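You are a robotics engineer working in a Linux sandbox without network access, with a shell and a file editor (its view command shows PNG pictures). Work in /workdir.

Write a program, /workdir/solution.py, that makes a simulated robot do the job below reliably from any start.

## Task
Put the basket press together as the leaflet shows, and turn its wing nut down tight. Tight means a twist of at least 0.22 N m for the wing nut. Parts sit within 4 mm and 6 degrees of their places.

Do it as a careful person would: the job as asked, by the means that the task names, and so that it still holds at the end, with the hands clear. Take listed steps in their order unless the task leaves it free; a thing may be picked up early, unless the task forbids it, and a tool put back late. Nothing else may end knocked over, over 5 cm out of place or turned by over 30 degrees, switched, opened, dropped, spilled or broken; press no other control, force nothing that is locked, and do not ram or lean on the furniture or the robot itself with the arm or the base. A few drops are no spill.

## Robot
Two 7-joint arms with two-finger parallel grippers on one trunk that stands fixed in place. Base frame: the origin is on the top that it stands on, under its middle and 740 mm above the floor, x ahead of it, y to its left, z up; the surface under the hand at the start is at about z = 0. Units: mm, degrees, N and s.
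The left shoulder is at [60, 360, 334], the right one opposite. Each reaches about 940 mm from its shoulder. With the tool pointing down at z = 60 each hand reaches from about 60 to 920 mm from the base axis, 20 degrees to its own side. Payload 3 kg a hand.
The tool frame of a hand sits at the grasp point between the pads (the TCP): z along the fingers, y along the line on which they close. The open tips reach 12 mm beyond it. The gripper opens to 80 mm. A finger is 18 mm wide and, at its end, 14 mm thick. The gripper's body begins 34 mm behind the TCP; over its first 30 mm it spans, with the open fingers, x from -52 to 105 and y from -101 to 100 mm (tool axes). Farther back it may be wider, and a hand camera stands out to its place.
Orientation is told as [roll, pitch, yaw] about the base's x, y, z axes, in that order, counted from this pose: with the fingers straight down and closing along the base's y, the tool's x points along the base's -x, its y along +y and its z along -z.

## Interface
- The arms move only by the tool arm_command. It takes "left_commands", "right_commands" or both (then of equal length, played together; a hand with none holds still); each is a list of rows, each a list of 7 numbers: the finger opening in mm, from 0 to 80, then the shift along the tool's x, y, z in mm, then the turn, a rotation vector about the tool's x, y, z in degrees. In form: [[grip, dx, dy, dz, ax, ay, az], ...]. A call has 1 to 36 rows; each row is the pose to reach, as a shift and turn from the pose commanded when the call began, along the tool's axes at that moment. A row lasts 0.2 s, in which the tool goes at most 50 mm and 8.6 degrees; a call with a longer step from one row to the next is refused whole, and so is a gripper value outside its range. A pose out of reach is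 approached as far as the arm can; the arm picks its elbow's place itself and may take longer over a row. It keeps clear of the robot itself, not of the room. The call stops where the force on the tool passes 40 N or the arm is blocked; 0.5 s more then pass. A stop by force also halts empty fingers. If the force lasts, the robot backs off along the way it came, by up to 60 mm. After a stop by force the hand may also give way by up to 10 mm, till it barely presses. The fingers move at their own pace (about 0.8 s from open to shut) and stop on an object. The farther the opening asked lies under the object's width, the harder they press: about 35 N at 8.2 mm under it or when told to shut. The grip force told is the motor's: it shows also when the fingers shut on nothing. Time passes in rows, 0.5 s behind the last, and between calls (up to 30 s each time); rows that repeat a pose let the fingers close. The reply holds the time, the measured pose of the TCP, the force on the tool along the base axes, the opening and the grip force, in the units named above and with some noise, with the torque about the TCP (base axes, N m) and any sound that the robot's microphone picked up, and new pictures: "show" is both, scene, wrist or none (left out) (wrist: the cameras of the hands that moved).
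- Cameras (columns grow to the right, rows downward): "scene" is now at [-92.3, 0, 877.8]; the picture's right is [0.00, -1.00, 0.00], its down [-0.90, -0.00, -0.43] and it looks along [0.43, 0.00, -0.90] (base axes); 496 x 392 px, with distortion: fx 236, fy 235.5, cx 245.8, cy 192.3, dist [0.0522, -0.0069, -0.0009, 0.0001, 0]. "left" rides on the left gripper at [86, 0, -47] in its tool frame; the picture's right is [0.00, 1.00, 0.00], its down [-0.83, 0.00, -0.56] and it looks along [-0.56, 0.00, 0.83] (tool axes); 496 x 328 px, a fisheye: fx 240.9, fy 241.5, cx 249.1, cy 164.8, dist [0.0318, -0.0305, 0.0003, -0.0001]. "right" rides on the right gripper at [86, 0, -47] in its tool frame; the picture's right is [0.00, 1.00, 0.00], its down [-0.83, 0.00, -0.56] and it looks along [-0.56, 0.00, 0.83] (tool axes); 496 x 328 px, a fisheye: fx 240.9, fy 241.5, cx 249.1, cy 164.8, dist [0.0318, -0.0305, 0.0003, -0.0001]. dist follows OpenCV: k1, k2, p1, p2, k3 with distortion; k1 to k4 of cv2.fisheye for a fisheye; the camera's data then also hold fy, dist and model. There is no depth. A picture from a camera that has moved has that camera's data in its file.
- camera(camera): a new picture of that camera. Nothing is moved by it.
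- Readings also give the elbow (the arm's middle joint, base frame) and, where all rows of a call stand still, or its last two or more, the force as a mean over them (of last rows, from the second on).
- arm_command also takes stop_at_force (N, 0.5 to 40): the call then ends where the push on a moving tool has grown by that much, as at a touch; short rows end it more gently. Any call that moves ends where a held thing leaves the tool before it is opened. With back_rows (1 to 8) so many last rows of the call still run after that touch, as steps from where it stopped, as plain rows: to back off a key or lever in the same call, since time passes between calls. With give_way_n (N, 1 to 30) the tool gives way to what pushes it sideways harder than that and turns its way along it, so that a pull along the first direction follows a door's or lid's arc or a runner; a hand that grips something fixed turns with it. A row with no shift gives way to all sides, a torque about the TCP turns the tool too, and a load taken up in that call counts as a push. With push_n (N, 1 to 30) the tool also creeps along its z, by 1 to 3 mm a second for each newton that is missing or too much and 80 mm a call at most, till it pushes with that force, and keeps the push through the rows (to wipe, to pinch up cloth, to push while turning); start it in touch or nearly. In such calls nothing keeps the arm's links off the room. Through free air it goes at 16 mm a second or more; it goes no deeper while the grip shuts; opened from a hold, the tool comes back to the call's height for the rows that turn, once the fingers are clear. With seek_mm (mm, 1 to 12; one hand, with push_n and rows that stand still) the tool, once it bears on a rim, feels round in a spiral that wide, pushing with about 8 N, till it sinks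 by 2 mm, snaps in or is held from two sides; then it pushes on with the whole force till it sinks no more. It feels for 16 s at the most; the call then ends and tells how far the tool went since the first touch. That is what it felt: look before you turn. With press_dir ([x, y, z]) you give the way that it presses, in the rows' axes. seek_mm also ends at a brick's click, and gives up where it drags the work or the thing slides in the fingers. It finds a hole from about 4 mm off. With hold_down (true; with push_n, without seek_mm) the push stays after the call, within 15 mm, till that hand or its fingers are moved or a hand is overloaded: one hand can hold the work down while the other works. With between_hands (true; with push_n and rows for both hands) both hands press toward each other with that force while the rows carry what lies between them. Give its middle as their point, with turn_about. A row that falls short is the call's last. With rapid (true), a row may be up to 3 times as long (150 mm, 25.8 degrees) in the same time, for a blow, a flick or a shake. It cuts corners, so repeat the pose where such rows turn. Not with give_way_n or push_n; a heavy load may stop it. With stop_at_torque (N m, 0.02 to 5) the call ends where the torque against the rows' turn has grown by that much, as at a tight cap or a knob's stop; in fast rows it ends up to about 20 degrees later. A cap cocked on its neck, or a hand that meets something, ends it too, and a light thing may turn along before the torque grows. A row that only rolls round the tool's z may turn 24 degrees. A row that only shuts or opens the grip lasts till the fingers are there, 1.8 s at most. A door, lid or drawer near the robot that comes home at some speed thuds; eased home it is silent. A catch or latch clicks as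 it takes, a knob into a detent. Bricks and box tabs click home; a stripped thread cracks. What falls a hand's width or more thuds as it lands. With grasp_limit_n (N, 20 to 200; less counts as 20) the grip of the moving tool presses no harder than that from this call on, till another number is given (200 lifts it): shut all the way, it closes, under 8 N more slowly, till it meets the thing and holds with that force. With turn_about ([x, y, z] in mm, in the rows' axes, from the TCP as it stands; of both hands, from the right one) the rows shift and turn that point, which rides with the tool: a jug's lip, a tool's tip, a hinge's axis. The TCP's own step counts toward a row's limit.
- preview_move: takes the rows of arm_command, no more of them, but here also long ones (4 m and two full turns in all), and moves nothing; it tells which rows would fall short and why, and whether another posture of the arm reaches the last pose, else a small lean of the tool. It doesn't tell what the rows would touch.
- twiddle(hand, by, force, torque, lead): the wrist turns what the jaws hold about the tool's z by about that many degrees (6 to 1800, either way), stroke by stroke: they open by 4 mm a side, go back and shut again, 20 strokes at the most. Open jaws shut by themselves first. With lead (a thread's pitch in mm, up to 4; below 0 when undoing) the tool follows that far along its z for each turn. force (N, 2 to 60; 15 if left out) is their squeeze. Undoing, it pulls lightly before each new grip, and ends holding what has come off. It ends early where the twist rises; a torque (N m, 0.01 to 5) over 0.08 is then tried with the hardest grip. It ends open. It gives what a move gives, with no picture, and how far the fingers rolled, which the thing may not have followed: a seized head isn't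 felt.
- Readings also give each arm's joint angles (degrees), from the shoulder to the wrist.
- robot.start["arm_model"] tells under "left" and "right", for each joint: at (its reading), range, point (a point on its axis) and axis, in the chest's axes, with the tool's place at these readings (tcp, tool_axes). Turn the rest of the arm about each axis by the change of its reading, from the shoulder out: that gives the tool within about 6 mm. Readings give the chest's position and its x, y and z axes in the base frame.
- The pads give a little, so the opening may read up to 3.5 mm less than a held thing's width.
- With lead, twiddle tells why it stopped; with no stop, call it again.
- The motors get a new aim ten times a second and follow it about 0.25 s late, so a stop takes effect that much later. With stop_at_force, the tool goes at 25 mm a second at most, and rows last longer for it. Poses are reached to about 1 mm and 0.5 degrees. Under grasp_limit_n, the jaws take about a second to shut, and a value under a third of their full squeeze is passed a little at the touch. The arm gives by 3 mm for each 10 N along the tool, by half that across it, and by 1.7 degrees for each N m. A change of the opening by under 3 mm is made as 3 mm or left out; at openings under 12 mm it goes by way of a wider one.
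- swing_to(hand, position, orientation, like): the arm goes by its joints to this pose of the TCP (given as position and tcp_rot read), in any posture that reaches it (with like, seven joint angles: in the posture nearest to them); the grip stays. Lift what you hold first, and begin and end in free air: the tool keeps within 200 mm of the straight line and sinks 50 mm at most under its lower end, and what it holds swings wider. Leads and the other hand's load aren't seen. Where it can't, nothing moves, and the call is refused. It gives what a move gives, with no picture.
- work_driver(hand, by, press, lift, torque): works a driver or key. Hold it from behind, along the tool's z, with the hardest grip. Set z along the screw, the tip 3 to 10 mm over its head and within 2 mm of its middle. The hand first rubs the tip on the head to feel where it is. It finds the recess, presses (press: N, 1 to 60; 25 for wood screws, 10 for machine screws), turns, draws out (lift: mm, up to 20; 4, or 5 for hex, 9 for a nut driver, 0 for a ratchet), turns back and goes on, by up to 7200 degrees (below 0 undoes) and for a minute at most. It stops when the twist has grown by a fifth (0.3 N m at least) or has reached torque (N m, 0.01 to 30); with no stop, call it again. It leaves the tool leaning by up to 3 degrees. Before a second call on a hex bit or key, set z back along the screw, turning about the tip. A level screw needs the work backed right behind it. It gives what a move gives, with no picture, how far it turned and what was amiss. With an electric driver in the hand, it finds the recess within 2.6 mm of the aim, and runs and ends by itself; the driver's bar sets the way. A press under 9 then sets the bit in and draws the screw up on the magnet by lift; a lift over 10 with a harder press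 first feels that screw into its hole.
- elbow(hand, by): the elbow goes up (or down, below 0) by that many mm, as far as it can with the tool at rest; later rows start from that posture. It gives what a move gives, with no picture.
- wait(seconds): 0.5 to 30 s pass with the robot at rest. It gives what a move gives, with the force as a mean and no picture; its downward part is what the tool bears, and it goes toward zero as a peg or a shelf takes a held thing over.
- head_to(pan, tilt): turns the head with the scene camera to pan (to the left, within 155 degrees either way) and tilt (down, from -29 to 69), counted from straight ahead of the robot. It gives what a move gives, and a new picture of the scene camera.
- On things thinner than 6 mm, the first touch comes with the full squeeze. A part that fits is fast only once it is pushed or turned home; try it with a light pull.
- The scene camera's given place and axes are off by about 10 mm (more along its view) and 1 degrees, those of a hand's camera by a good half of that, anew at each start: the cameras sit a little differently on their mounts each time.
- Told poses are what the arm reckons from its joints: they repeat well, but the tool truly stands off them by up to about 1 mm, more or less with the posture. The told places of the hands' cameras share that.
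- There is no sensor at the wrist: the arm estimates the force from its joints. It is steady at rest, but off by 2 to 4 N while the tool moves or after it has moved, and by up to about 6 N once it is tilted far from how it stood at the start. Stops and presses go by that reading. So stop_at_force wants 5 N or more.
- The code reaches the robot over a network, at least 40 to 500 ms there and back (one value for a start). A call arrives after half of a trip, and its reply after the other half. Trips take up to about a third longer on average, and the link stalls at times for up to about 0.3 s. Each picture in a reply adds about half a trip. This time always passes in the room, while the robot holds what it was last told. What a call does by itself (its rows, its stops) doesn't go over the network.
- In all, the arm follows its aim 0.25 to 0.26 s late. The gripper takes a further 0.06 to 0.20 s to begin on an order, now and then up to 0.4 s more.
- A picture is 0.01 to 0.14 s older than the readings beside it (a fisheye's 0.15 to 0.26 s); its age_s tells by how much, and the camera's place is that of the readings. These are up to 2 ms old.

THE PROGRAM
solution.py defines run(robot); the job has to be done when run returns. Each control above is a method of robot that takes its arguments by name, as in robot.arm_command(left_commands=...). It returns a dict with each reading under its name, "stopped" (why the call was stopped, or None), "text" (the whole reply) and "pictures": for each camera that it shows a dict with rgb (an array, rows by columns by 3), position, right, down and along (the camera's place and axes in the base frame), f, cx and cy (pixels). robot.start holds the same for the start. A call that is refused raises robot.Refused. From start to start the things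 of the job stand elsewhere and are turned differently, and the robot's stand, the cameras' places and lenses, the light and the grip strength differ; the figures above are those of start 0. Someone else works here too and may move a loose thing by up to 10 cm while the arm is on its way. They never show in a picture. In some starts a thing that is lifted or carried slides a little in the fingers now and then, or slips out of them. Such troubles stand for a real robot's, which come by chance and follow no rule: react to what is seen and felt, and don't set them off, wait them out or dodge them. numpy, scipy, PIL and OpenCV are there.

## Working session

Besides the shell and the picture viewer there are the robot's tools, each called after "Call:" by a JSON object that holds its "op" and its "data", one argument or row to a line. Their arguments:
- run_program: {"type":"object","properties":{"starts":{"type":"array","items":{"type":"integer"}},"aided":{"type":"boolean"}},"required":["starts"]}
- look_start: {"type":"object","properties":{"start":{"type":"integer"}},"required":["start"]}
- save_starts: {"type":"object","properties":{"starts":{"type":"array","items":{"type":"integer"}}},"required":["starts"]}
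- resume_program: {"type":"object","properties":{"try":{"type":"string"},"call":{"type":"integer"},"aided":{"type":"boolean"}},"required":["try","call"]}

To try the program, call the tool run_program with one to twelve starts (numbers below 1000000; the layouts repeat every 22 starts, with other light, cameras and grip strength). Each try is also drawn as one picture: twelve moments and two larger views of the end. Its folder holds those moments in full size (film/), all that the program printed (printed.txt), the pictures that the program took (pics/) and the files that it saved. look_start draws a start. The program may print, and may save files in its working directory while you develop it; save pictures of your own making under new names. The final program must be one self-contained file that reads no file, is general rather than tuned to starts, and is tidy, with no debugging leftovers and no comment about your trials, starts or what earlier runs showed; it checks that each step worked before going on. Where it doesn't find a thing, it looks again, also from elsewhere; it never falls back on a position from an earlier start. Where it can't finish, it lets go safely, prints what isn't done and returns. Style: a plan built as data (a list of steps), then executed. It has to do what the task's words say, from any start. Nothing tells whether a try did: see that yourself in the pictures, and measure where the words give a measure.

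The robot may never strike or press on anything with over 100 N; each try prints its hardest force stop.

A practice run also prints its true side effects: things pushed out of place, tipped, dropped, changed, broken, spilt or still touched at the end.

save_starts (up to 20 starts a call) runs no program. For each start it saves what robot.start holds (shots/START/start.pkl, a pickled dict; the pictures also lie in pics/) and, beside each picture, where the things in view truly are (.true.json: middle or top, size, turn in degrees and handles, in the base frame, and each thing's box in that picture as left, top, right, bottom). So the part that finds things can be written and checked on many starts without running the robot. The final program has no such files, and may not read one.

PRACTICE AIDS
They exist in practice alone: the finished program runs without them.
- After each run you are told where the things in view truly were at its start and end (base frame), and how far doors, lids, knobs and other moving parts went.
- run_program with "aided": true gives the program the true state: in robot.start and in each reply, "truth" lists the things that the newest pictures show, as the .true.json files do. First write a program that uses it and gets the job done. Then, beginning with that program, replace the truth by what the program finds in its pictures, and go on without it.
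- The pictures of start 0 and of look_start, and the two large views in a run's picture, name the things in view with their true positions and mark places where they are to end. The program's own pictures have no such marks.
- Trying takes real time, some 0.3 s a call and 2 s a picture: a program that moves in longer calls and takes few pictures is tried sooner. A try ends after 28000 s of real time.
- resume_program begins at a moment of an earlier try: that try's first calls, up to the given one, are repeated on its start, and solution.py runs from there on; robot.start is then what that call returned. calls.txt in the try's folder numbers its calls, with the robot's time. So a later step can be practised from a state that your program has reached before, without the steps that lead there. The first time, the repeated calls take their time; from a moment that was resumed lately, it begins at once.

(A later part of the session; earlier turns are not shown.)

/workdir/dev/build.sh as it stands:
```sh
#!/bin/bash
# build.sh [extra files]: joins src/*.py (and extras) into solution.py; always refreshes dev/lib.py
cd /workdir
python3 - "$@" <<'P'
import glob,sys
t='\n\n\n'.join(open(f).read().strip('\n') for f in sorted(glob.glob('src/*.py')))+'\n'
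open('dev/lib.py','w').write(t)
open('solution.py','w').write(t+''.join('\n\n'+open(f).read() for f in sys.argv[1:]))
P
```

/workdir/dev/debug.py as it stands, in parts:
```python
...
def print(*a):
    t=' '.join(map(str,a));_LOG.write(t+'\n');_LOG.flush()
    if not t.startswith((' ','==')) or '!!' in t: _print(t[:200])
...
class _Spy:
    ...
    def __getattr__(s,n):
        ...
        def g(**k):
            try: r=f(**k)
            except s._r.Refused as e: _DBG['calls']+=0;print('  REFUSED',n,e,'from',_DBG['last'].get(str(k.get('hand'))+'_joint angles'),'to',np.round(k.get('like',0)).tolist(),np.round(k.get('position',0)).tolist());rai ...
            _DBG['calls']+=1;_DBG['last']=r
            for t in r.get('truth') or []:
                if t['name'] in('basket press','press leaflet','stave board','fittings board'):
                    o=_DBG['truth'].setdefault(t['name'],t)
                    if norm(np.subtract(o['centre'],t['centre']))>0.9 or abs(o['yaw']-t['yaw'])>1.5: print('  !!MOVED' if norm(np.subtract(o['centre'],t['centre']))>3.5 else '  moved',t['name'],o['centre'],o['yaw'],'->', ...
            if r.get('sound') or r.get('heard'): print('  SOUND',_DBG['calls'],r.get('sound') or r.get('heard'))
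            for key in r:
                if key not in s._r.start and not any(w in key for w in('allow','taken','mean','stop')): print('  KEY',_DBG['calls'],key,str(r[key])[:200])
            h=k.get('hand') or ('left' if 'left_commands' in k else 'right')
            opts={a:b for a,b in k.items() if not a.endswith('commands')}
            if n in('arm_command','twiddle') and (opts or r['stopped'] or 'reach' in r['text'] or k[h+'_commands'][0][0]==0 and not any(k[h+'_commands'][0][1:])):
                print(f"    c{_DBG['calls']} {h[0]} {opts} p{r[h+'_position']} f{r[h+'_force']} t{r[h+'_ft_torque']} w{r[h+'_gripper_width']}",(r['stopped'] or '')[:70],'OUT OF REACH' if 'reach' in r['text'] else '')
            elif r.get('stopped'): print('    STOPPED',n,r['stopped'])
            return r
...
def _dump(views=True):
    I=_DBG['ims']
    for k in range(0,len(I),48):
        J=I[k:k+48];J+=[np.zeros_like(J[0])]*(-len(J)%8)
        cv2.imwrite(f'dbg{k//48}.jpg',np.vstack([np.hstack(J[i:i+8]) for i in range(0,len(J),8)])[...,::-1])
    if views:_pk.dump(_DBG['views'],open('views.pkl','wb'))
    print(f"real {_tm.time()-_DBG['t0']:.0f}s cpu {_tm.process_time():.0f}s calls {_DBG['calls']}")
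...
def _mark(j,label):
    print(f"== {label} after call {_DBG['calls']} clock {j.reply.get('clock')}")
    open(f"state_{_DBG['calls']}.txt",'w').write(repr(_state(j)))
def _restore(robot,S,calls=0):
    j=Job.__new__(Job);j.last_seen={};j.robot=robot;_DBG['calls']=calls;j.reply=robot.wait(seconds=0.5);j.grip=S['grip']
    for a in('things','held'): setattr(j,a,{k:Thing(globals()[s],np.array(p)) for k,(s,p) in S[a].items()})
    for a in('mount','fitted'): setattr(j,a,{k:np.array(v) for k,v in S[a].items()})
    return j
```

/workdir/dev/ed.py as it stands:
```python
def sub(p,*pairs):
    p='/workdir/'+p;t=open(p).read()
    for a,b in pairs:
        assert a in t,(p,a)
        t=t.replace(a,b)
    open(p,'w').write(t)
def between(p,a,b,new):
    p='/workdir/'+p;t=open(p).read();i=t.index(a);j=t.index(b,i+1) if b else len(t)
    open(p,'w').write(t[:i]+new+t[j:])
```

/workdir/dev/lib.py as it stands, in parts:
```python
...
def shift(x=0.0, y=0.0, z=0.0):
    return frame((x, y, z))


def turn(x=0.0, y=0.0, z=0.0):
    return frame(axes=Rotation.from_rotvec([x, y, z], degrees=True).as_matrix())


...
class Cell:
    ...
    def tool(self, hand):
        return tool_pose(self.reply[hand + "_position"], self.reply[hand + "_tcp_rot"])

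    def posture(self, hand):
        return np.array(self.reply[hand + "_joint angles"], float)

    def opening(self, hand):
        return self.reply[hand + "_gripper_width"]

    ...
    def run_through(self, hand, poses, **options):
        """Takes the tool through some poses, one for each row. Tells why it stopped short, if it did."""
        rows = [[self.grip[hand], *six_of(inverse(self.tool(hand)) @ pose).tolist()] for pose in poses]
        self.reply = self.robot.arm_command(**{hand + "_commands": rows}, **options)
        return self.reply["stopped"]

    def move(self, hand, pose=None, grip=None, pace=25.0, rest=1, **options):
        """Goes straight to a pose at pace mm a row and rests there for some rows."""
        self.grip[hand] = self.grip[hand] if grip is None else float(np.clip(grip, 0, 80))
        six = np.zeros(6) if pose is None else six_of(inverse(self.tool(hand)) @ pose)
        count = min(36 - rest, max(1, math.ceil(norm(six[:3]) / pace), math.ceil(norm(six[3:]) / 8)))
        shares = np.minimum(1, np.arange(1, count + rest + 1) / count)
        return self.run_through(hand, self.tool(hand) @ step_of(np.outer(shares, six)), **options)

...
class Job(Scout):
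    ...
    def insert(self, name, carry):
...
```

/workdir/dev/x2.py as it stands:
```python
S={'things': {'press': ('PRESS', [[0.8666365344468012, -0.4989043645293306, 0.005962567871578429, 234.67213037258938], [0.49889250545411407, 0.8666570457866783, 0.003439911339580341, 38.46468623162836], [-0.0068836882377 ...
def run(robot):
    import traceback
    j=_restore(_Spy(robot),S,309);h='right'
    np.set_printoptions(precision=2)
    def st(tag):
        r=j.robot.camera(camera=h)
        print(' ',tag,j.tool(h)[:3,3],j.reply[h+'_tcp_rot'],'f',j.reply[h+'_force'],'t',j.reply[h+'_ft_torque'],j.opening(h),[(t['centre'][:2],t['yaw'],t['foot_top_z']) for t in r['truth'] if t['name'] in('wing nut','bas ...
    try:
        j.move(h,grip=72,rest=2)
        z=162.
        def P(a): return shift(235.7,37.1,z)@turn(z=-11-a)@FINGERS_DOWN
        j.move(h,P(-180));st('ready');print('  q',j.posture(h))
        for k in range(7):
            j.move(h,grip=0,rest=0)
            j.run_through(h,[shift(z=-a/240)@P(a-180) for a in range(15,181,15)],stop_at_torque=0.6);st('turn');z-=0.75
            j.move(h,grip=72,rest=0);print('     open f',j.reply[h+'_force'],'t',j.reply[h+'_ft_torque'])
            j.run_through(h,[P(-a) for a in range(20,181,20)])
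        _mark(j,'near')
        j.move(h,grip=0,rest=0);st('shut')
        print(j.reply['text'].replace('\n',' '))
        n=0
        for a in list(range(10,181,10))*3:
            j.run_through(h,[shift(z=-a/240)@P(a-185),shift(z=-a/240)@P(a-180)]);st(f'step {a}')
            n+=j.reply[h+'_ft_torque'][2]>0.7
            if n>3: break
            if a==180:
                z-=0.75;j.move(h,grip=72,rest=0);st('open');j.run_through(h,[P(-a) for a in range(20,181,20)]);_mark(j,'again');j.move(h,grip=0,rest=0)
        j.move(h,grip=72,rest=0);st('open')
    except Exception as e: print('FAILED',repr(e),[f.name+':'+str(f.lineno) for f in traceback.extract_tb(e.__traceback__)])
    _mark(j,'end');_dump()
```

```bash
cd /workdir/runs && cat 020*/log.txt | grep -v '^    c' | cut -c1-220; grep 'stopped' 020*/log.txt | cut -c1-200
```

```text
  ready [235.6  37.7 161.7] [0.1, 0.0, 168.9] f [2.1, -0.6, 0.4] t [0.04, 0.15, -0.05] 71.4 [([230.0, 46.0], -151.0, [0.0, 154.0]), ([236.0, 37.0], 169.0, [146.0, 173.0])]
  q [148.3 -10.5 -84.6 149.  -19.3  33.6 -88.8]
  turn [236.2  37.  160.7] [0.1, -0.1, -11.3] f [2.1, -4.3, -0.1] t [-0.06, 0.1, 0.08] 23.6 [([230.0, 46.0], -151.0, [0.0, 154.0]), ([236.0, 37.0], -11.0, [146.0, 173.0])]
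     open f [0.6, 0.5, -0.2] t [-0.16, 0.1, -0.06]
  turn [236.3  36.7 160.7] [0.1, -0.1, -11.0] f [0.3, -0.5, 0.4] t [-0.04, -0.1, -0.06] 23.6 [([230.0, 46.0], -151.0, [0.0, 154.0]), ([236.0, 37.0], 169.0, [145.0, 172.0])]
     open f [0.3, -0.2, 0.1] t [-0.04, -0.12, -0.03]
  turn [236.3  36.9 159.1] [0.0, -0.3, -11.2] f [1.6, -4.6, 0.5] t [0.04, -0.08, 0.04] 23.6 [([230.0, 46.0], -151.0, [0.0, 154.0]), ([236.0, 37.0], -11.0, [144.0, 171.0])]
     open f [-0.3, -0.8, 0.9] t [0.04, -0.34, 0.0]
  turn [235.4  37.2 159.2] [0.0, -0.1, -11.2] f [1.8, 0.4, -0.5] t [-0.21, -0.02, -0.1] 23.6 [([230.0, 46.0], -151.0, [0.0, 154.0]), ([236.0, 37.0], 168.0, [143.0, 170.0])]
     open f [1.5, 0.7, -0.5] t [-0.2, -0.02, -0.07]
  turn [235.1  37.3 158.4] [0.0, -0.1, -11.1] f [0.6, -5.6, -0.6] t [-0.1, 0.07, 0.09] 23.6 [([230.0, 46.0], -151.0, [0.0, 154.0]), ([236.0, 37.0], -12.0, [143.0, 170.0])]
     open f [0.4, -1.6, -1.0] t [-0.1, 0.07, 0.1]
  turn [235.8  37.1 157.2] [0.2, -0.2, -11.4] f [1.9, -2.3, -0.1] t [-0.08, 0.13, 0.02] 23.6 [([230.0, 46.0], -151.0, [0.0, 154.0]), ([236.0, 37.0], 167.0, [142.0, 169.0])]
     open f [2.2, -0.1, -0.5] t [-0.04, 0.16, 0.04]
  turn [236.1  37.  157. ] [0.2, 0.0, -11.1] f [1.4, 1.0, -0.6] t [0.04, 0.1, 0.12] 23.6 [([230.0, 46.0], -151.0, [0.0, 154.0]), ([236.0, 37.0], -14.0, [141.0, 168.0])]
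     open f [1.4, 0.7, -0.2] t [-0.05, 0.03, 0.1]
== near after call 348 clock 594.3
  shut [236.4  36.8 155.6] [-0.1, 0.0, 169.0] f [1.3, -2.0, -0.3] t [0.04, 0.05, -0.11] 23.6 [([230.0, 46.0], -151.0, [0.0, 154.0]), ([236.0, 37.0], -14.0, [141.0, 168.0])]
clock: 595.7 left_position: [428.4, 618.1, 432.3] left_tcp_rot: [-0.1, 0.1, -9.7] left_force: [0.0, -0.5, -0.9] left_mean force: [-0.02, -0.51, -0.91] left_ft_torque: [0.21, 0.18, -0.07] left_gripper_width: 80.2 left_gra
  step 10 [236.4  36.7 155.6] [0.2, 0.2, 159.1] f [5.0, -1.5, 0.7] t [-0.03, 0.07, 0.13] 23.6 [([230.0, 46.0], -151.0, [0.0, 154.0]), ([236.0, 37.0], -24.0, [141.0, 168.0])]
  step 20 [236.3  36.5 155.7] [0.1, 0.0, 148.9] f [6.8, 0.4, -5.7] t [-0.14, 0.08, 0.05] 23.6 [([230.0, 46.0], -151.0, [0.0, 154.0]), ([236.0, 37.0], -34.0, [141.0, 168.0])]
  step 30 [236.2  36.5 155.7] [0.1, 0.1, 139.0] f [9.6, -4.3, -6.4] t [0.15, -0.12, -0.2] 23.6 [([230.0, 46.0], -151.0, [0.0, 154.0]), ([236.0, 37.0], -44.0, [141.0, 168.0])]
  step 40 [236.   36.6 155.8] [0.1, -0.2, 129.1] f [10.6, -6.2, -5.8] t [-0.12, -0.03, -0.09] 23.6 [([230.0, 46.0], -151.0, [0.0, 155.0]), ([236.0, 37.0], -53.0, [141.0, 168.0])]
  moved basket press [230.0, 46.0, 77.0] -151.0 -> [230.0, 47.0, 77.0] -151.0 by call 359
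  step 50 [235.4  36.8 156.1] [0.0, -0.2, 118.6] f [10.3, -2.5, -10.3] t [-0.09, 0.1, -0.03] 23.6 [([230.0, 47.0], -151.0, [0.0, 155.0]), ([235.0, 37.0], -64.0, [141.0, 168.0])]
  moved basket press [230.0, 47.0, 77.0] -151.0 -> [230.0, 46.0, 77.0] -151.0 by call 361
  moved basket press [230.0, 46.0, 77.0] -151.0 -> [230.0, 47.0, 77.0] -151.0 by call 362
  step 60 [235.3  36.9 156.1] [0.1, 0.3, 109.3] f [8.3, -6.5, -7.3] t [-0.1, 0.22, 0.18] 23.6 [([230.0, 47.0], -151.0, [0.0, 154.0]), ([235.0, 37.0], -73.0, [141.0, 168.0])]
  moved basket press [230.0, 47.0, 77.0] -151.0 -> [230.0, 46.0, 77.0] -151.0 by call 363
  step 70 [235.2  36.9 156.2] [-0.2, 0.1, 98.7] f [9.9, -3.5, -10.2] t [-0.25, 0.4, 0.18] 23.6 [([230.0, 46.0], -151.0, [0.0, 154.0]), ([235.0, 37.0], -84.0, [141.0, 168.0])]
  moved basket press [230.0, 46.0, 77.0] -151.0 -> [230.0, 47.0, 77.0] -151.0 by call 366
  step 80 [235.1  36.9 156.3] [0.1, -0.1, 89.4] f [6.5, -4.4, -10.0] t [-0.29, 0.24, 0.1] 23.6 [([230.0, 47.0], -151.0, [0.0, 154.0]), ([235.0, 37.0], -93.0, [141.0, 168.0])]
  step 90 [235.1  37.  156.4] [-0.1, 0.0, 78.8] f [5.6, -5.5, -9.4] t [-0.16, 0.17, 0.19] 23.6 [([230.0, 47.0], -151.0, [0.0, 154.0]), ([235.0, 37.0], -103.0, [141.0, 168.0])]
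  step 100 [235.   37.  156.4] [0.3, 0.0, 69.2] f [2.3, -5.3, -10.1] t [-0.21, -0.05, 0.15] 23.6 [([230.0, 47.0], -151.0, [0.0, 154.0]), ([235.0, 37.0], -113.0, [141.0, 168.0])]
  step 110 [235.   37.1 156.5] [-0.1, 0.1, 58.8] f [-0.3, -6.0, -9.4] t [-0.27, 0.16, 0.11] 23.6 [([230.0, 47.0], -151.0, [0.0, 154.0]), ([235.0, 37.0], -123.0, [141.0, 168.0])]
  step 120 [235.   37.1 156.5] [0.0, 0.0, 49.0] f [-1.3, -7.7, -5.5] t [-0.09, 0.01, 0.1] 23.6 [([230.0, 47.0], -151.0, [0.0, 154.0]), ([235.0, 37.0], -133.0, [141.0, 168.0])]
  step 130 [235.   37.2 156.4] [0.0, -0.1, 39.4] f [-5.1, -6.9, -5.4] t [-0.17, 0.03, 0.09] 23.6 [([230.0, 47.0], -151.0, [0.0, 154.0]), ([235.0, 37.0], -143.0, [141.0, 168.0])]
  step 140 [235.1  37.3 156.5] [-0.1, 0.2, 29.0] f [-6.4, -7.8, -4.6] t [0.09, 0.19, -0.02] 23.6 [([230.0, 47.0], -151.0, [0.0, 155.0]), ([235.0, 37.0], -153.0, [141.0, 168.0])]
  step 150 [235.   37.3 156.4] [-0.1, 0.1, 19.0] f [-9.0, -9.2, -1.7] t [-0.08, 0.05, 0.04] 23.6 [([230.0, 47.0], -151.0, [0.0, 154.0]), ([235.0, 37.0], -163.0, [141.0, 168.0])]
  moved basket press [230.0, 47.0, 77.0] -151.0 -> [230.0, 47.0, 78.0] -151.0 by call 381
  step 160 [235.6  37.6 156.4] [-0.2, -0.2, 9.0] f [-11.3, -5.7, -2.6] t [-0.24, -0.01, 0.18] 23.6 [([230.0, 47.0], -151.0, [0.0, 155.0]), ([236.0, 38.0], -173.0, [141.0, 168.0])]
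  moved basket press [230.0, 47.0, 78.0] -151.0 -> [230.0, 47.0, 77.0] -151.0 by call 383
  step 170 [235.4  37.4 156.3] [0.2, 0.1, -1.0] f [-10.4, -6.2, -1.8] t [-0.22, -0.04, 0.06] 23.6 [([230.0, 47.0], -151.0, [0.0, 155.0]), ([236.0, 38.0], 177.0, [141.0, 168.0])]
  step 180 [235.2  37.2 156.1] [0.3, 0.0, -11.0] f [-10.1, -8.2, 0.0] t [-0.16, 0.11, -0.13] 23.6 [([230.0, 47.0], -151.0, [0.0, 154.0]), ([235.0, 37.0], 168.0, [141.0, 168.0])]
  open [235.2  37.5 156.2] [0.3, 0.0, -11.0] f [1.9, -1.3, 0.0] t [-0.07, -0.03, -0.12] 71.8 [([230.0, 47.0], -151.0, [0.0, 154.0]), ([235.0, 37.0], 168.0, [141.0, 168.0])]
== again after call 389 clock 623.6
  step 10 [239.9  35.8 158.5] [0.0, -0.1, 159.0] f [12.7, -13.3, 2.9] t [-0.21, 0.01, 0.22] 23.6 [([230.0, 47.0], -151.0, [0.0, 155.0]), ([235.0, 38.0], 158.0, [141.0, 168.0])]
  step 20 [234.4  37.8 156.2] [0.0, 0.2, 149.0] f [8.2, -11.6, 8.5] t [-0.35, 0.04, 0.04] 23.2 [([230.0, 47.0], -150.0, [0.0, 154.0]), ([235.0, 38.0], 134.0, [140.0, 167.0])]
  step 30 [234.5  37.9 156.1] [0.0, 0.2, 138.8] f [4.6, -10.7, 7.8] t [-0.34, 0.04, 0.15] 23.2 [([230.0, 47.0], -150.0, [0.0, 154.0]), ([235.0, 38.0], 124.0, [140.0, 167.0])]
  step 40 [234.6  38.  156.1] [0.0, 0.0, 129.0] f [-0.1, -8.7, 7.1] t [-0.18, -0.04, 0.05] 23.2 [([230.0, 47.0], -150.0, [0.0, 154.0]), ([235.0, 38.0], 114.0, [140.0, 167.0])]
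  step 50 [234.7  38.1 156. ] [-0.1, -0.5, 119.3] f [-2.7, -2.0, 5.3] t [-0.25, 0.06, -0.14] 23.2 [([230.0, 47.0], -150.0, [0.0, 154.0]), ([235.0, 38.0], 104.0, [140.0, 167.0])]
  step 60 [234.8  38.2 156. ] [0.0, -0.3, 109.1] f [-4.2, -1.5, 7.3] t [-0.05, -0.01, 0.04] 23.2 [([230.0, 47.0], -150.0, [0.0, 154.0]), ([235.0, 38.0], 94.0, [140.0, 167.0])]
  step 70 [235.1  38.4 155.9] [0.0, 0.0, 99.0] f [-7.6, 3.0, 7.6] t [-0.25, 0.01, -0.05] 23.2 [([230.0, 47.0], -150.0, [0.0, 154.0]), ([235.0, 38.0], 84.0, [140.0, 167.0])]
  step 80 [235.2  38.4 155.9] [0.0, 0.0, 88.8] f [-7.8, 5.1, 6.1] t [-0.2, -0.16, 0.07] 23.2 [([230.0, 47.0], -150.0, [0.0, 154.0]), ([235.0, 38.0], 74.0, [140.0, 167.0])]
  step 90 [235.4  38.4 155.8] [0.0, 0.0, 79.4] f [-10.1, 12.3, 5.4] t [-0.18, 0.23, 0.08] 23.2 [([230.0, 47.0], -150.0, [0.0, 154.0]), ([235.0, 38.0], 64.0, [140.0, 167.0])]
  step 100 [235.6  37.8 156. ] [0.1, -0.2, 68.9] f [-8.0, 15.1, 4.3] t [-0.09, 0.11, 0.2] 23.2 [([230.0, 47.0], -150.0, [0.0, 155.0]), ([235.0, 37.0], 54.0, [140.0, 167.0])]
  step 110 [235.6  37.9 155.9] [0.0, -0.2, 59.1] f [-7.4, 15.5, 6.0] t [-0.22, 0.12, 0.01] 23.2 [([230.0, 47.0], -150.0, [0.0, 155.0]), ([236.0, 37.0], 44.0, [140.0, 167.0])]
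  step 120 [235.9  37.6 156. ] [0.1, -0.2, 48.9] f [-7.6, 14.8, 6.5] t [0.12, 0.29, 0.1] 23.2 [([230.0, 47.0], -150.0, [0.0, 155.0]), ([236.0, 37.0], 34.0, [140.0, 167.0])]
  step 130 [236.   37.5 155.9] [0.0, -0.1, 39.0] f [-8.0, 16.2, 7.9] t [0.29, 0.28, 0.03] 23.2 [([230.0, 47.0], -150.0, [0.0, 155.0]), ([236.0, 37.0], 24.0, [140.0, 167.0])]
  step 140 [235.9  37.6 155.8] [-0.2, 0.0, 29.1] f [-5.0, 17.4, 7.2] t [0.06, 0.31, 0.04] 23.2 [([230.0, 47.0], -150.0, [0.0, 155.0]), ([235.0, 37.0], 14.0, [140.0, 167.0])]
  step 150 [236.2  37.3 155.7] [0.1, -0.1, 19.4] f [-7.2, 17.9, 8.8] t [0.26, -0.13, 0.38] 23.2 [([230.0, 47.0], -150.0, [0.0, 155.0]), ([235.0, 37.0], 5.0, [140.0, 167.0])]
  step 160 [235.5  37.2 155.1] [0.0, -0.2, 9.2] f [-7.3, 17.9, 7.1] t [0.28, -0.01, 0.25] 23.6 [([230.0, 47.0], -150.0, [0.0, 155.0]), ([235.0, 37.0], 3.0, [140.0, 167.0])]
  moved basket press [230.0, 47.0, 77.0] -151.0 -> [230.0, 46.0, 77.0] -150.0 by call 423
  step 170 [235.2  37.1 154.6] [-0.1, 0.3, -1.2] f [-8.4, 17.4, 6.5] t [0.3, -0.07, 0.25] 23.6 [([230.0, 46.0], -150.0, [0.0, 155.0]), ([236.0, 37.0], 3.0, [140.0, 167.0])]
  moved basket press [230.0, 46.0, 77.0] -150.0 -> [231.0, 46.0, 78.0] -150.0 by call 425
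  step 180 [236.6  35.9 155.1] [0.0, -0.1, -11.6] f [-4.7, 16.6, 6.5] t [0.02, -0.09, 0.05] 23.2 [([231.0, 46.0], -150.0, [0.0, 156.0]), ([236.0, 36.0], 3.0, [140.0, 168.0])]
  moved basket press [231.0, 46.0, 78.0] -150.0 -> [230.0, 47.0, 77.0] -150.0 by call 427
  open [236.1  37.  154.4] [-0.3, -0.3, -11.8] f [0.4, 0.1, 0.7] t [-0.09, -0.1, -0.03] 71.4 [([230.0, 47.0], -150.0, [0.0, 154.0]), ([235.0, 37.0], 3.0, [140.0, 167.0])]
== again after call 429 clock 653.0
  moved basket press [230.0, 47.0, 77.0] -150.0 -> [229.0, 44.0, 77.0] -150.0 by call 430
  step 10 [237.1  33.7 153. ] [0.1, -0.1, 159.8] f [6.2, 5.7, -4.2] t [-0.24, -0.04, 0.38] 23.6 [([229.0, 44.0], -150.0, [0.0, 154.0]), ([234.0, 35.0], -1.0, [140.0, 167.0])]
  step 20 [235.   34.3 152.9] [0.2, 0.2, 148.6] f [1.2, -6.1, -0.9] t [-0.09, 0.21, 0.32] 23.9 [([229.0, 44.0], -150.0, [0.0, 154.0]), ([234.0, 35.0], -1.0, [140.0, 167.0])]
  moved basket press [229.0, 44.0, 77.0] -150.0 -> [228.0, 45.0, 77.0] -151.0 by call 435
  step 30 [233.2  35.7 153.2] [0.1, -0.3, 139.3] f [-1.4, -5.3, -11.2] t [0.02, -0.21, 0.32] 23.9 [([228.0, 45.0], -151.0, [0.0, 154.0]), ([233.0, 36.0], -4.0, [140.0, 167.0])]
  !!MOVED basket press [228.0, 45.0, 77.0] -151.0 -> [232.0, 49.0, 77.0] -157.0 by call 437
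  step 40 [235.8  38.8 153.6] [0.1, 0.2, 129.1] f [-0.2, 2.0, -16.4] t [-0.01, 0.19, 0.49] 23.9 [([232.0, 49.0], -157.0, [0.0, 154.0]), ([236.0, 39.0], -13.0, [140.0, 167.0])]
  moved basket press [232.0, 49.0, 77.0] -157.0 -> [234.0, 48.0, 77.0] -166.0 by call 439
  step 50 [236.5  37.3 153.7] [-0.1, 0.1, 118.4] f [1.3, -0.4, -22.3] t [-0.35, -0.04, 0.35] 23.9 [([234.0, 48.0], -166.0, [0.0, 154.0]), ([237.0, 37.0], -24.0, [140.0, 167.0])]
  moved basket press [234.0, 48.0, 77.0] -166.0 -> [236.0, 49.0, 78.0] -176.0 by call 441
  moved basket press [236.0, 49.0, 78.0] -176.0 -> [236.0, 48.0, 78.0] -175.0 by call 442
  step 60 [236.7  38.  154.3] [0.0, 0.0, 108.7] f [0.5, -1.5, -26.5] t [-0.08, -0.19, 0.09] 23.9 [([236.0, 48.0], -175.0, [0.0, 155.0]), ([237.0, 38.0], -33.0, [140.0, 167.0])]
  moved basket press [236.0, 48.0, 78.0] -175.0 -> [236.0, 48.0, 78.0] 175.0 by call 443
  step 70 [234.9  37.  155.1] [0.1, -0.1, 98.9] f [-0.3, -1.6, -27.6] t [0.08, -0.04, 0.22] 23.9 [([236.0, 48.0], 175.0, [1.0, 156.0]), ([235.0, 37.0], -43.0, [141.0, 168.0])]
  moved basket press [236.0, 48.0, 78.0] 175.0 -> [239.0, 47.0, 78.0] 165.0 by call 445
  step 80 [235.9  36.9 154.4] [-0.2, 0.1, 89.3] f [0.6, 0.2, -28.0] t [-0.21, -0.02, 0.17] 23.9 [([239.0, 47.0], 165.0, [0.0, 156.0]), ([236.0, 37.0], -53.0, [140.0, 168.0])]
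  moved basket press [239.0, 47.0, 78.0] 165.0 -> [241.0, 47.0, 78.0] 154.0 by call 447
  moved basket press [241.0, 47.0, 78.0] 154.0 -> [240.0, 47.0, 79.0] 155.0 by call 448
  step 90 [235.7  36.9 155.2] [-0.3, -0.1, 78.8] f [1.2, 0.7, -27.8] t [-0.13, 0.0, 0.14] 23.9 [([240.0, 47.0], 155.0, [1.0, 156.0]), ([236.0, 37.0], -63.0, [141.0, 168.0])]
  moved basket press [240.0, 47.0, 79.0] 155.0 -> [242.0, 46.0, 79.0] 145.0 by call 449
  moved basket press [242.0, 46.0, 79.0] 145.0 -> [242.0, 47.0, 78.0] 145.0 by call 450
  step 100 [235.7  37.1 155.3] [0.2, -0.3, 69.1] f [0.9, -0.2, -29.9] t [-0.09, -0.02, 0.02] 23.9 [([242.0, 47.0], 145.0, [0.0, 157.0]), ([236.0, 37.0], -73.0, [141.0, 168.0])]
  moved basket press [242.0, 47.0, 78.0] 145.0 -> [243.0, 45.0, 78.0] 135.0 by call 451
  step 110 [235.8  37.2 154.7] [0.1, 0.3, 59.3] f [1.4, -0.2, -28.7] t [-0.14, 0.13, 0.06] 23.9 [([243.0, 45.0], 135.0, [0.0, 156.0]), ([236.0, 38.0], -83.0, [140.0, 168.0])]
  moved basket press [243.0, 45.0, 78.0] 135.0 -> [244.0, 45.0, 78.0] 124.0 by call 453
  moved basket press [244.0, 45.0, 78.0] 124.0 -> [244.0, 44.0, 78.0] 124.0 by call 454
  step 120 [235.7  38.  154.7] [0.4, -0.1, 48.7] f [1.3, -0.4, -30.0] t [-0.2, 0.04, 0.19] 23.9 [([244.0, 44.0], 124.0, [0.0, 155.0]), ([236.0, 38.0], -93.0, [140.0, 168.0])]
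  !!MOVED basket press [244.0, 44.0, 78.0] 124.0 -> [246.0, 41.0, 78.0] 115.0 by call 455
  step 130 [236.4  36.5 154.5] [-0.3, 0.1, 38.9] f [2.1, -1.2, -25.1] t [-0.16, -0.05, -0.1] 23.9 [([246.0, 41.0], 115.0, [0.0, 155.0]), ([236.0, 37.0], -103.0, [140.0, 167.0])]
  moved basket press [246.0, 41.0, 78.0] 115.0 -> [245.0, 40.0, 78.0] 104.0 by call 457
  step 140 [235.1  37.4 154.9] [0.1, 0.0, 28.8] f [1.7, -1.9, -29.1] t [0.12, 0.03, 0.02] 23.9 [([245.0, 40.0], 104.0, [0.0, 156.0]), ([235.0, 38.0], -113.0, [141.0, 168.0])]
  moved basket press [245.0, 40.0, 78.0] 104.0 -> [246.0, 38.0, 77.0] 95.0 by call 459
  step 150 [235.5  37.2 154.5] [-0.1, 0.1, 19.3] f [2.0, -0.2, -28.6] t [-0.19, 0.11, 0.13] 23.9 [([246.0, 38.0], 95.0, [0.0, 155.0]), ([236.0, 37.0], -123.0, [140.0, 167.0])]
  moved basket press [246.0, 38.0, 77.0] 95.0 -> [246.0, 36.0, 78.0] 84.0 by call 461
  step 160 [235.6  36.9 154.7] [0.0, -0.2, 8.8] f [2.1, 0.1, -28.6] t [-0.35, 0.17, 0.06] 23.9 [([246.0, 36.0], 84.0, [0.0, 155.0]), ([236.0, 37.0], -133.0, [140.0, 167.0])]
  moved basket press [246.0, 36.0, 78.0] 84.0 -> [247.0, 34.0, 77.0] 75.0 by call 463
  step 170 [236.1  36.7 154.2] [-0.1, -0.2, -0.9] f [1.7, 0.2, -27.4] t [-0.19, 0.21, -0.01] 23.9 [([247.0, 34.0], 75.0, [0.0, 154.0]), ([236.0, 37.0], -143.0, [140.0, 167.0])]
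  moved basket press [247.0, 34.0, 77.0] 75.0 -> [245.0, 34.0, 78.0] 65.0 by call 465
  moved basket press [245.0, 34.0, 78.0] 65.0 -> [245.0, 33.0, 78.0] 65.0 by call 466
  step 180 [236.1  37.7 154.9] [0.1, 0.2, -11.0] f [2.0, -0.3, -28.5] t [0.14, 0.17, -0.1] 23.9 [([245.0, 33.0], 65.0, [0.0, 155.0]), ([236.0, 37.0], -153.0, [140.0, 168.0])]
  moved basket press [245.0, 33.0, 78.0] 65.0 -> [245.0, 34.0, 77.0] 65.0 by call 467
  open [235.8  38.4 154.4] [0.2, -0.1, -10.9] f [0.8, 0.5, 0.5] t [-0.14, -0.07, -0.14] 72.2 [([245.0, 34.0], 65.0, [0.0, 154.0]), ([236.0, 38.0], -153.0, [140.0, 167.0])]
== again after call 469 clock 682.9
  open [235.7  36.4 162.9] [0.0, -0.2, 168.7] f [1.9, 0.7, -0.5] t [-0.16, 0.2, 0.01] 71.8 [([245.0, 34.0], 65.0, [0.0, 154.0]), ([236.0, 38.0], -153.0, [140.0, 167.0])]
== end after call 472 clock 685.8
real 369s cpu 2s calls 472
```

```bash
cd /workdir && python3 - <<'E'
import sys;sys.path.insert(0,'dev')
from ed import *
sub('dev/debug.py',("t['centre']))>0.9 or abs(o['yaw']-t['yaw'])>1.5","t['centre']))>1.5 or abs(o['yaw']-t['yaw'])>1.5"))
S=open('runs/020_start2/state_348.txt').read()
open('dev/x2.py','w').write('S='+S+'''
def run(robot):
    import traceback
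    j=_restore(_Spy(robot),S,348);h='right'
    np.set_printoptions(precision=2)
    def tz(): return j.reply[h+'_ft_torque'][2]
    def st(tag):
        r=j.robot.camera(camera=h)
        print(' ',tag,j.tool(h)[:3,3],j.reply[h+'_tcp_rot'][2],'f',j.reply[h+'_force'],'t',tz(),j.opening(h),[(t['centre'][:2],t['yaw'],t['foot_top_z'][0]) for t in r['truth'] if t['name'] in('wing nut','basket press')])
    def twist(by,pace,rest=0,**k):
        n=math.ceil(abs(by)/pace);T=j.tool(h)
        return j.run_through(h,[T@shift(z=max(a,0)/240)@turn(z=a) for a in list(np.linspace(0,by,n+1)[1:])+[by]*rest],**k)
    try:
        for k in range(3):
            j.move(h,grip=0,rest=0);s=twist(179.9,5,stop_at_torque=0.45);st('turn')
            if s: break
            j.move(h,grip=72,rest=0);twist(-179.9,20)
        _mark(j,'stopped')
        for k in range(22):
            twist(4,2,2);a=tz();f=j.reply[h+'_force'];j.reply=j.robot.wait(seconds=0.5);a2=tz();w=j.opening(h)
            j.move(h,grip=40,rest=2);b=tz();st(f'held {a} {a2} {b} = {a2-b:.2f} {f} {w}');j.move(h,grip=0,rest=0)
            if j.posture(h)[6]>100: j.move(h,grip=72,rest=0);twist(-179.9,20);j.move(h,grip=0,rest=0)
        j.move(h,grip=72,rest=0)
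    except Exception as e: print('FAILED',repr(e),[f.name+':'+str(f.lineno) for f in traceback.extract_tb(e.__traceback__)])
    _mark(j,'end');_dump()
''')
E
dev/build.sh dev/debug.py dev/x2.py
```

```text
(no output)
```

Call:
{"op": "resume_program", "data": {
  "try": "runs/020_start2",
  "call": 348,
  "aided": true
}}

```text
start 2: the program ran to its end; ended at 756 s after 125 calls; force stops 0; side effects: none; picture: runs/021_start2/film.png
truly, at the start (base frame, mm): basket press middle [231.0, 47.0, 77.0], turned -151.0 degrees; oak stave middle [429.0, 435.0, 53.0], turned -89.0 degrees; oak stave middle [431.0, 377.0, 53.0], turned -89.0 degrees; oak stave middle [432.0, 319.0, 53.0], turned -89.0 degrees; oak stave middle [434.0, 261.0, 53.0], turned -89.0 degrees; oak stave middle [309.0, 432.0, 53.0], turned -89.0 degrees; oak stave middle [311.0, 374.0, 53.0], turned -89.0 degrees; oak stave middle [312.0, 316.0, 53.0], turned -89.0 degrees; oak stave middle [314.0, 258.0, 53.0], turned -89.0 degrees; pressing plate middle [177.0, -156.0, 21.0], turned 67.0 degrees; steel hoop middle [366.0, -188.0, 17.0], turned -180.0 degrees; pressing block middle [531.0, -244.0, 18.0], turned -90.0 degrees; brass collar middle [357.0, -378.0, 12.0], turned 179.0 degrees; wing nut middle [244.0, -365.0, 24.0], turned 96.0 degrees; stave board middle [342.0, 346.0, 12.0], turned -89.0 degrees; press leaflet middle [606.0, 55.0, 133.0], turned -90.0 degrees
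truly, at the end (base frame, mm): basket press middle [236.0, 45.0, 77.0], turned 175.0 degrees; oak stave middle [429.0, 435.0, 53.0], turned -89.0 degrees; oak stave middle [431.0, 377.0, 53.0], turned -89.0 degrees; oak stave middle [432.0, 319.0, 53.0], turned -89.0 degrees; oak stave middle [434.0, 261.0, 53.0], turned -89.0 degrees; oak stave middle [309.0, 432.0, 53.0], turned -89.0 degrees; oak stave middle [311.0, 374.0, 53.0], turned -89.0 degrees; oak stave middle [312.0, 316.0, 53.0], turned -89.0 degrees; oak stave middle [314.0, 258.0, 53.0], turned -89.0 degrees; pressing plate middle [235.0, 34.0, 45.0], turned 13.0 degrees; steel hoop middle [366.0, -188.0, 17.0], turned -180.0 degrees; pressing block middle [236.0, 35.0, 95.0], turned -170.0 degrees; brass collar middle [236.0, 35.0, 135.0], turned -22.0 degrees; wing nut middle [236.0, 35.0, 153.0], turned -80.0 degrees; fittings board middle [344.0, -252.0, 5.0], turned -89.0 degrees; stave board middle [342.0, 346.0, 12.0], turned -89.0 degrees
real 434s cpu 2s calls 473
```

```bash
cd /workdir/runs && cat 021*/log.txt | grep -v '^    c' | cut -c1-220; grep 'stopped' 021*/log.txt | cut -c1-200
```

```text
  turn [235.1  37.2 155.3] -11.0 f [-3.3, -2.1, 1.1] t 0.25 23.6 [([230.0, 46.0], -151.0, 0.0), ([236.0, 37.0], 167.0, 141.0)]
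  turn [236.5  36.8 154.9] -10.4 f [-0.5, -4.0, 5.0] t 0.28 23.2 [([230.0, 46.0], -151.0, 0.0), ([236.0, 37.0], 5.0, 140.0)]
  turn [236.   36.7 155. ] 136.1 f [-0.3, -1.8, 0.0] t -0.3 23.6 [([230.0, 46.0], -151.0, 0.0), ([236.0, 37.0], -7.0, 140.0)]
== stopped after call 362 clock 631.9
  held 0.52 0.59 0.04 = 0.55 [3.2, -0.1, -0.5] 23.6 [235.9  36.9 154.9] 132.4 f [1.9, -1.0, -0.9] t 0.04 39.5 [([230.0, 46.0], -151.0, 0.0), ([236.0, 37.0], -8.0, 140.0)]
  held 0.85 0.9 0.07 = 0.83 [2.1, -2.2, 0.7] 23.6 [235.7  37.  154.9] 128.2 f [1.6, -1.0, -0.7] t 0.07 39.5 [([230.0, 46.0], -151.0, 0.0), ([236.0, 37.0], -12.0, 140.0)]
  held 1.03 1.13 0.11 = 1.02 [1.9, -1.3, 1.3] 23.6 [235.4  37.1 155.2] 124.5 f [0.7, 0.5, 0.5] t 0.11 39.5 [([230.0, 46.0], -151.0, 0.0), ([236.0, 37.0], -15.0, 140.0)]
  held 1.04 0.89 0.09 = 0.80 [0.9, -0.6, -0.5] 23.9 [235.3  37.1 155.2] 120.2 f [1.0, -0.7, -0.4] t 0.09 39.9 [([230.0, 46.0], -151.0, 0.0), ([236.0, 37.0], -19.0, 140.0)]
  held 1.21 1.16 0.08 = 1.08 [-1.3, -0.1, -0.1] 24.3 [236.3  37.2 155.1] 116.4 f [0.5, -0.6, -0.8] t 0.08 39.5 [([230.0, 46.0], -151.0, 0.0), ([236.0, 37.0], -21.0, 140.0)]
  held 1.45 1.4 0.19 = 1.21 [0.0, -2.4, 1.4] 25.5 [235.4  37.1 154.8] 112.6 f [0.4, -1.3, 1.1] t 0.19 40.3 [([230.0, 46.0], -151.0, 0.0), ([236.0, 37.0], -24.0, 140.0)]
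  held 1.47 1.45 0.14 = 1.31 [-0.8, -2.3, -1.2] 26.2 [235.3  37.2 154.7] 110.6 f [1.8, -0.3, -0.1] t 0.14 40.7 [([231.0, 46.0], -151.0, 0.0), ([236.0, 37.0], -27.0, 140.0)]
  held 1.58 1.26 0.07 = 1.19 [-1.7, 1.8, -0.4] 25.8 [235.4  37.1 154.9] 104.4 f [0.8, -1.3, -0.7] t 0.07 39.9 [([231.0, 46.0], -152.0, 0.0), ([236.0, 37.0], -32.0, 140.0)]
  moved basket press [230.0, 46.0, 77.0] -151.0 -> [231.0, 46.0, 77.0] -153.0 by call 403
  held 1.57 1.44 -0.07 = 1.51 [-0.3, 1.6, 0.6] 27.0 [235.5  37.3 154.9] 102.5 f [1.4, -0.2, -0.3] t -0.07 39.9 [([231.0, 46.0], -153.0, 0.0), ([236.0, 37.0], -34.0, 140.0)]
  moved basket press [231.0, 46.0, 77.0] -153.0 -> [231.0, 46.0, 77.0] -155.0 by call 408
  held 1.49 1.44 -0.05 = 1.49 [0.3, -2.7, -0.1] 27.0 [235.2  36.8 154.8] 98.5 f [1.0, 0.4, -0.4] t -0.05 39.9 [([231.0, 46.0], -155.0, 0.0), ([236.0, 36.0], -38.0, 140.0)]
  moved basket press [231.0, 46.0, 77.0] -155.0 -> [232.0, 47.0, 77.0] -157.0 by call 413
  held 1.53 1.33 0.18 = 1.15 [0.7, 1.0, -0.3] 27.0 [236.   37.4 155. ] 92.2 f [2.0, -0.8, -0.8] t 0.18 40.3 [([232.0, 47.0], -157.0, 0.0), ([236.0, 37.0], -42.0, 140.0)]
  moved basket press [232.0, 47.0, 77.0] -157.0 -> [232.0, 47.0, 77.0] -159.0 by call 419
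  held 1.82 1.69 0.04 = 1.65 [-1.0, 1.1, 0.6] 27.7 [235.4  37.4 154.8] 90.7 f [1.7, -0.5, 0.8] t 0.04 40.3 [([232.0, 47.0], -159.0, 0.0), ([236.0, 37.0], -44.0, 140.0)]
  moved basket press [232.0, 47.0, 77.0] -159.0 -> [232.0, 47.0, 77.0] -161.0 by call 423
  held 1.52 1.33 -0.02 = 1.35 [-1.9, -0.8, 0.9] 27.7 [236.   37.4 155. ] 84.3 f [1.8, -0.2, 0.7] t -0.02 39.9 [([232.0, 47.0], -161.0, 0.0), ([236.0, 37.0], -48.0, 140.0)]
  moved basket press [232.0, 47.0, 77.0] -161.0 -> [233.0, 47.0, 77.0] -164.0 by call 428
  held 1.37 1.26 0.12 = 1.14 [-2.0, -1.0, 1.3] 28.5 [236.   37.1 155. ] 80.4 f [-0.1, 0.2, -0.2] t 0.12 39.5 [([233.0, 47.0], -164.0, 0.0), ([236.0, 37.0], -52.0, 140.0)]
  moved basket press [233.0, 47.0, 77.0] -164.0 -> [233.0, 47.0, 77.0] -166.0 by call 433
  held 1.83 1.43 0.0 = 1.43 [-2.9, -1.9, 3.4] 29.6 [235.5  36.6 154.9] 76.4 f [2.5, 1.0, -0.6] t 0.0 40.7 [([233.0, 47.0], -166.0, 0.0), ([236.0, 37.0], -54.0, 140.0)]
  moved basket press [233.0, 47.0, 77.0] -166.0 -> [233.0, 47.0, 77.0] -168.0 by call 438
  held 1.59 1.33 -0.03 = 1.36 [-0.6, -1.9, -0.2] 30.4 [235.7  37.1 155.2] 72.6 f [0.6, 0.8, 0.5] t -0.03 40.3 [([233.0, 47.0], -168.0, 0.0), ([235.0, 37.0], -57.0, 140.0)]
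  moved basket press [233.0, 47.0, 77.0] -168.0 -> [234.0, 48.0, 77.0] -170.0 by call 443
  held 1.4 1.4 -0.05 = 1.45 [-0.8, -0.1, 2.1] 31.2 [235.2  37.5 155.2] 70.8 f [0.6, -0.4, -0.1] t -0.05 39.9 [([234.0, 47.0], -170.0, 0.0), ([236.0, 37.0], -61.0, 140.0)]
  moved basket press [234.0, 48.0, 77.0] -170.0 -> [235.0, 47.0, 77.0] -174.0 by call 448
  held 1.41 1.21 -0.06 = 1.27 [-1.4, 0.0, 1.8] 30.0 [235.5  36.9 155.1] 64.3 f [0.3, -0.9, 0.0] t -0.06 39.9 [([235.0, 47.0], -174.0, 0.0), ([236.0, 36.0], -66.0, 140.0)]
  moved basket press [235.0, 47.0, 77.0] -174.0 -> [235.0, 47.0, 77.0] -176.0 by call 453
  held 1.71 1.7 0.0 = 1.70 [-2.8, -3.3, 0.6] 30.8 [235.4  37.4 154.9] 60.6 f [-0.9, 0.4, -0.3] t 0.0 40.7 [([235.0, 47.0], -177.0, 0.0), ([236.0, 36.0], -69.0, 140.0)]
  moved basket press [235.0, 47.0, 77.0] -176.0 -> [236.0, 46.0, 77.0] -179.0 by call 458
  held 1.55 1.57 0.11 = 1.46 [-0.5, -2.3, 2.2] 31.2 [236.1  37.1 154.9] 56.4 f [1.4, -1.0, 0.2] t 0.11 40.3 [([236.0, 46.0], -179.0, 0.0), ([236.0, 36.0], -72.0, 140.0)]
  moved basket press [236.0, 46.0, 77.0] -179.0 -> [236.0, 46.0, 77.0] 178.0 by call 463
  held 1.64 1.76 0.13 = 1.63 [0.9, -3.0, 3.1] 31.5 [235.9  36.9 155.7] 52.2 f [1.6, 0.4, -0.3] t 0.13 40.3 [([236.0, 46.0], 178.0, 0.0), ([236.0, 35.0], -76.0, 140.0)]
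  moved basket press [236.0, 46.0, 77.0] 178.0 -> [236.0, 45.0, 77.0] 176.0 by call 468
  held 1.79 1.52 -0.02 = 1.54 [-2.1, -0.4, -0.2] 31.9 [236.1  37.2 155.5] 48.5 f [2.3, -1.1, -1.4] t -0.02 39.9 [([236.0, 45.0], 176.0, 0.0), ([236.0, 35.0], -79.0, 140.0)]
== end after call 473 clock 755.5
real 434s cpu 2s calls 473
    c361 r {'stop_at_torque': 0.45} p[236.0, 36.7, 155.0] f[-0.3, -1.8, 0.0] t[0.18, -0.18, -0.3] w23.6 stopped in row 8 (right hand): the torque grew by the amount asked; th 
== stopped after call 362 clock 631.9
```

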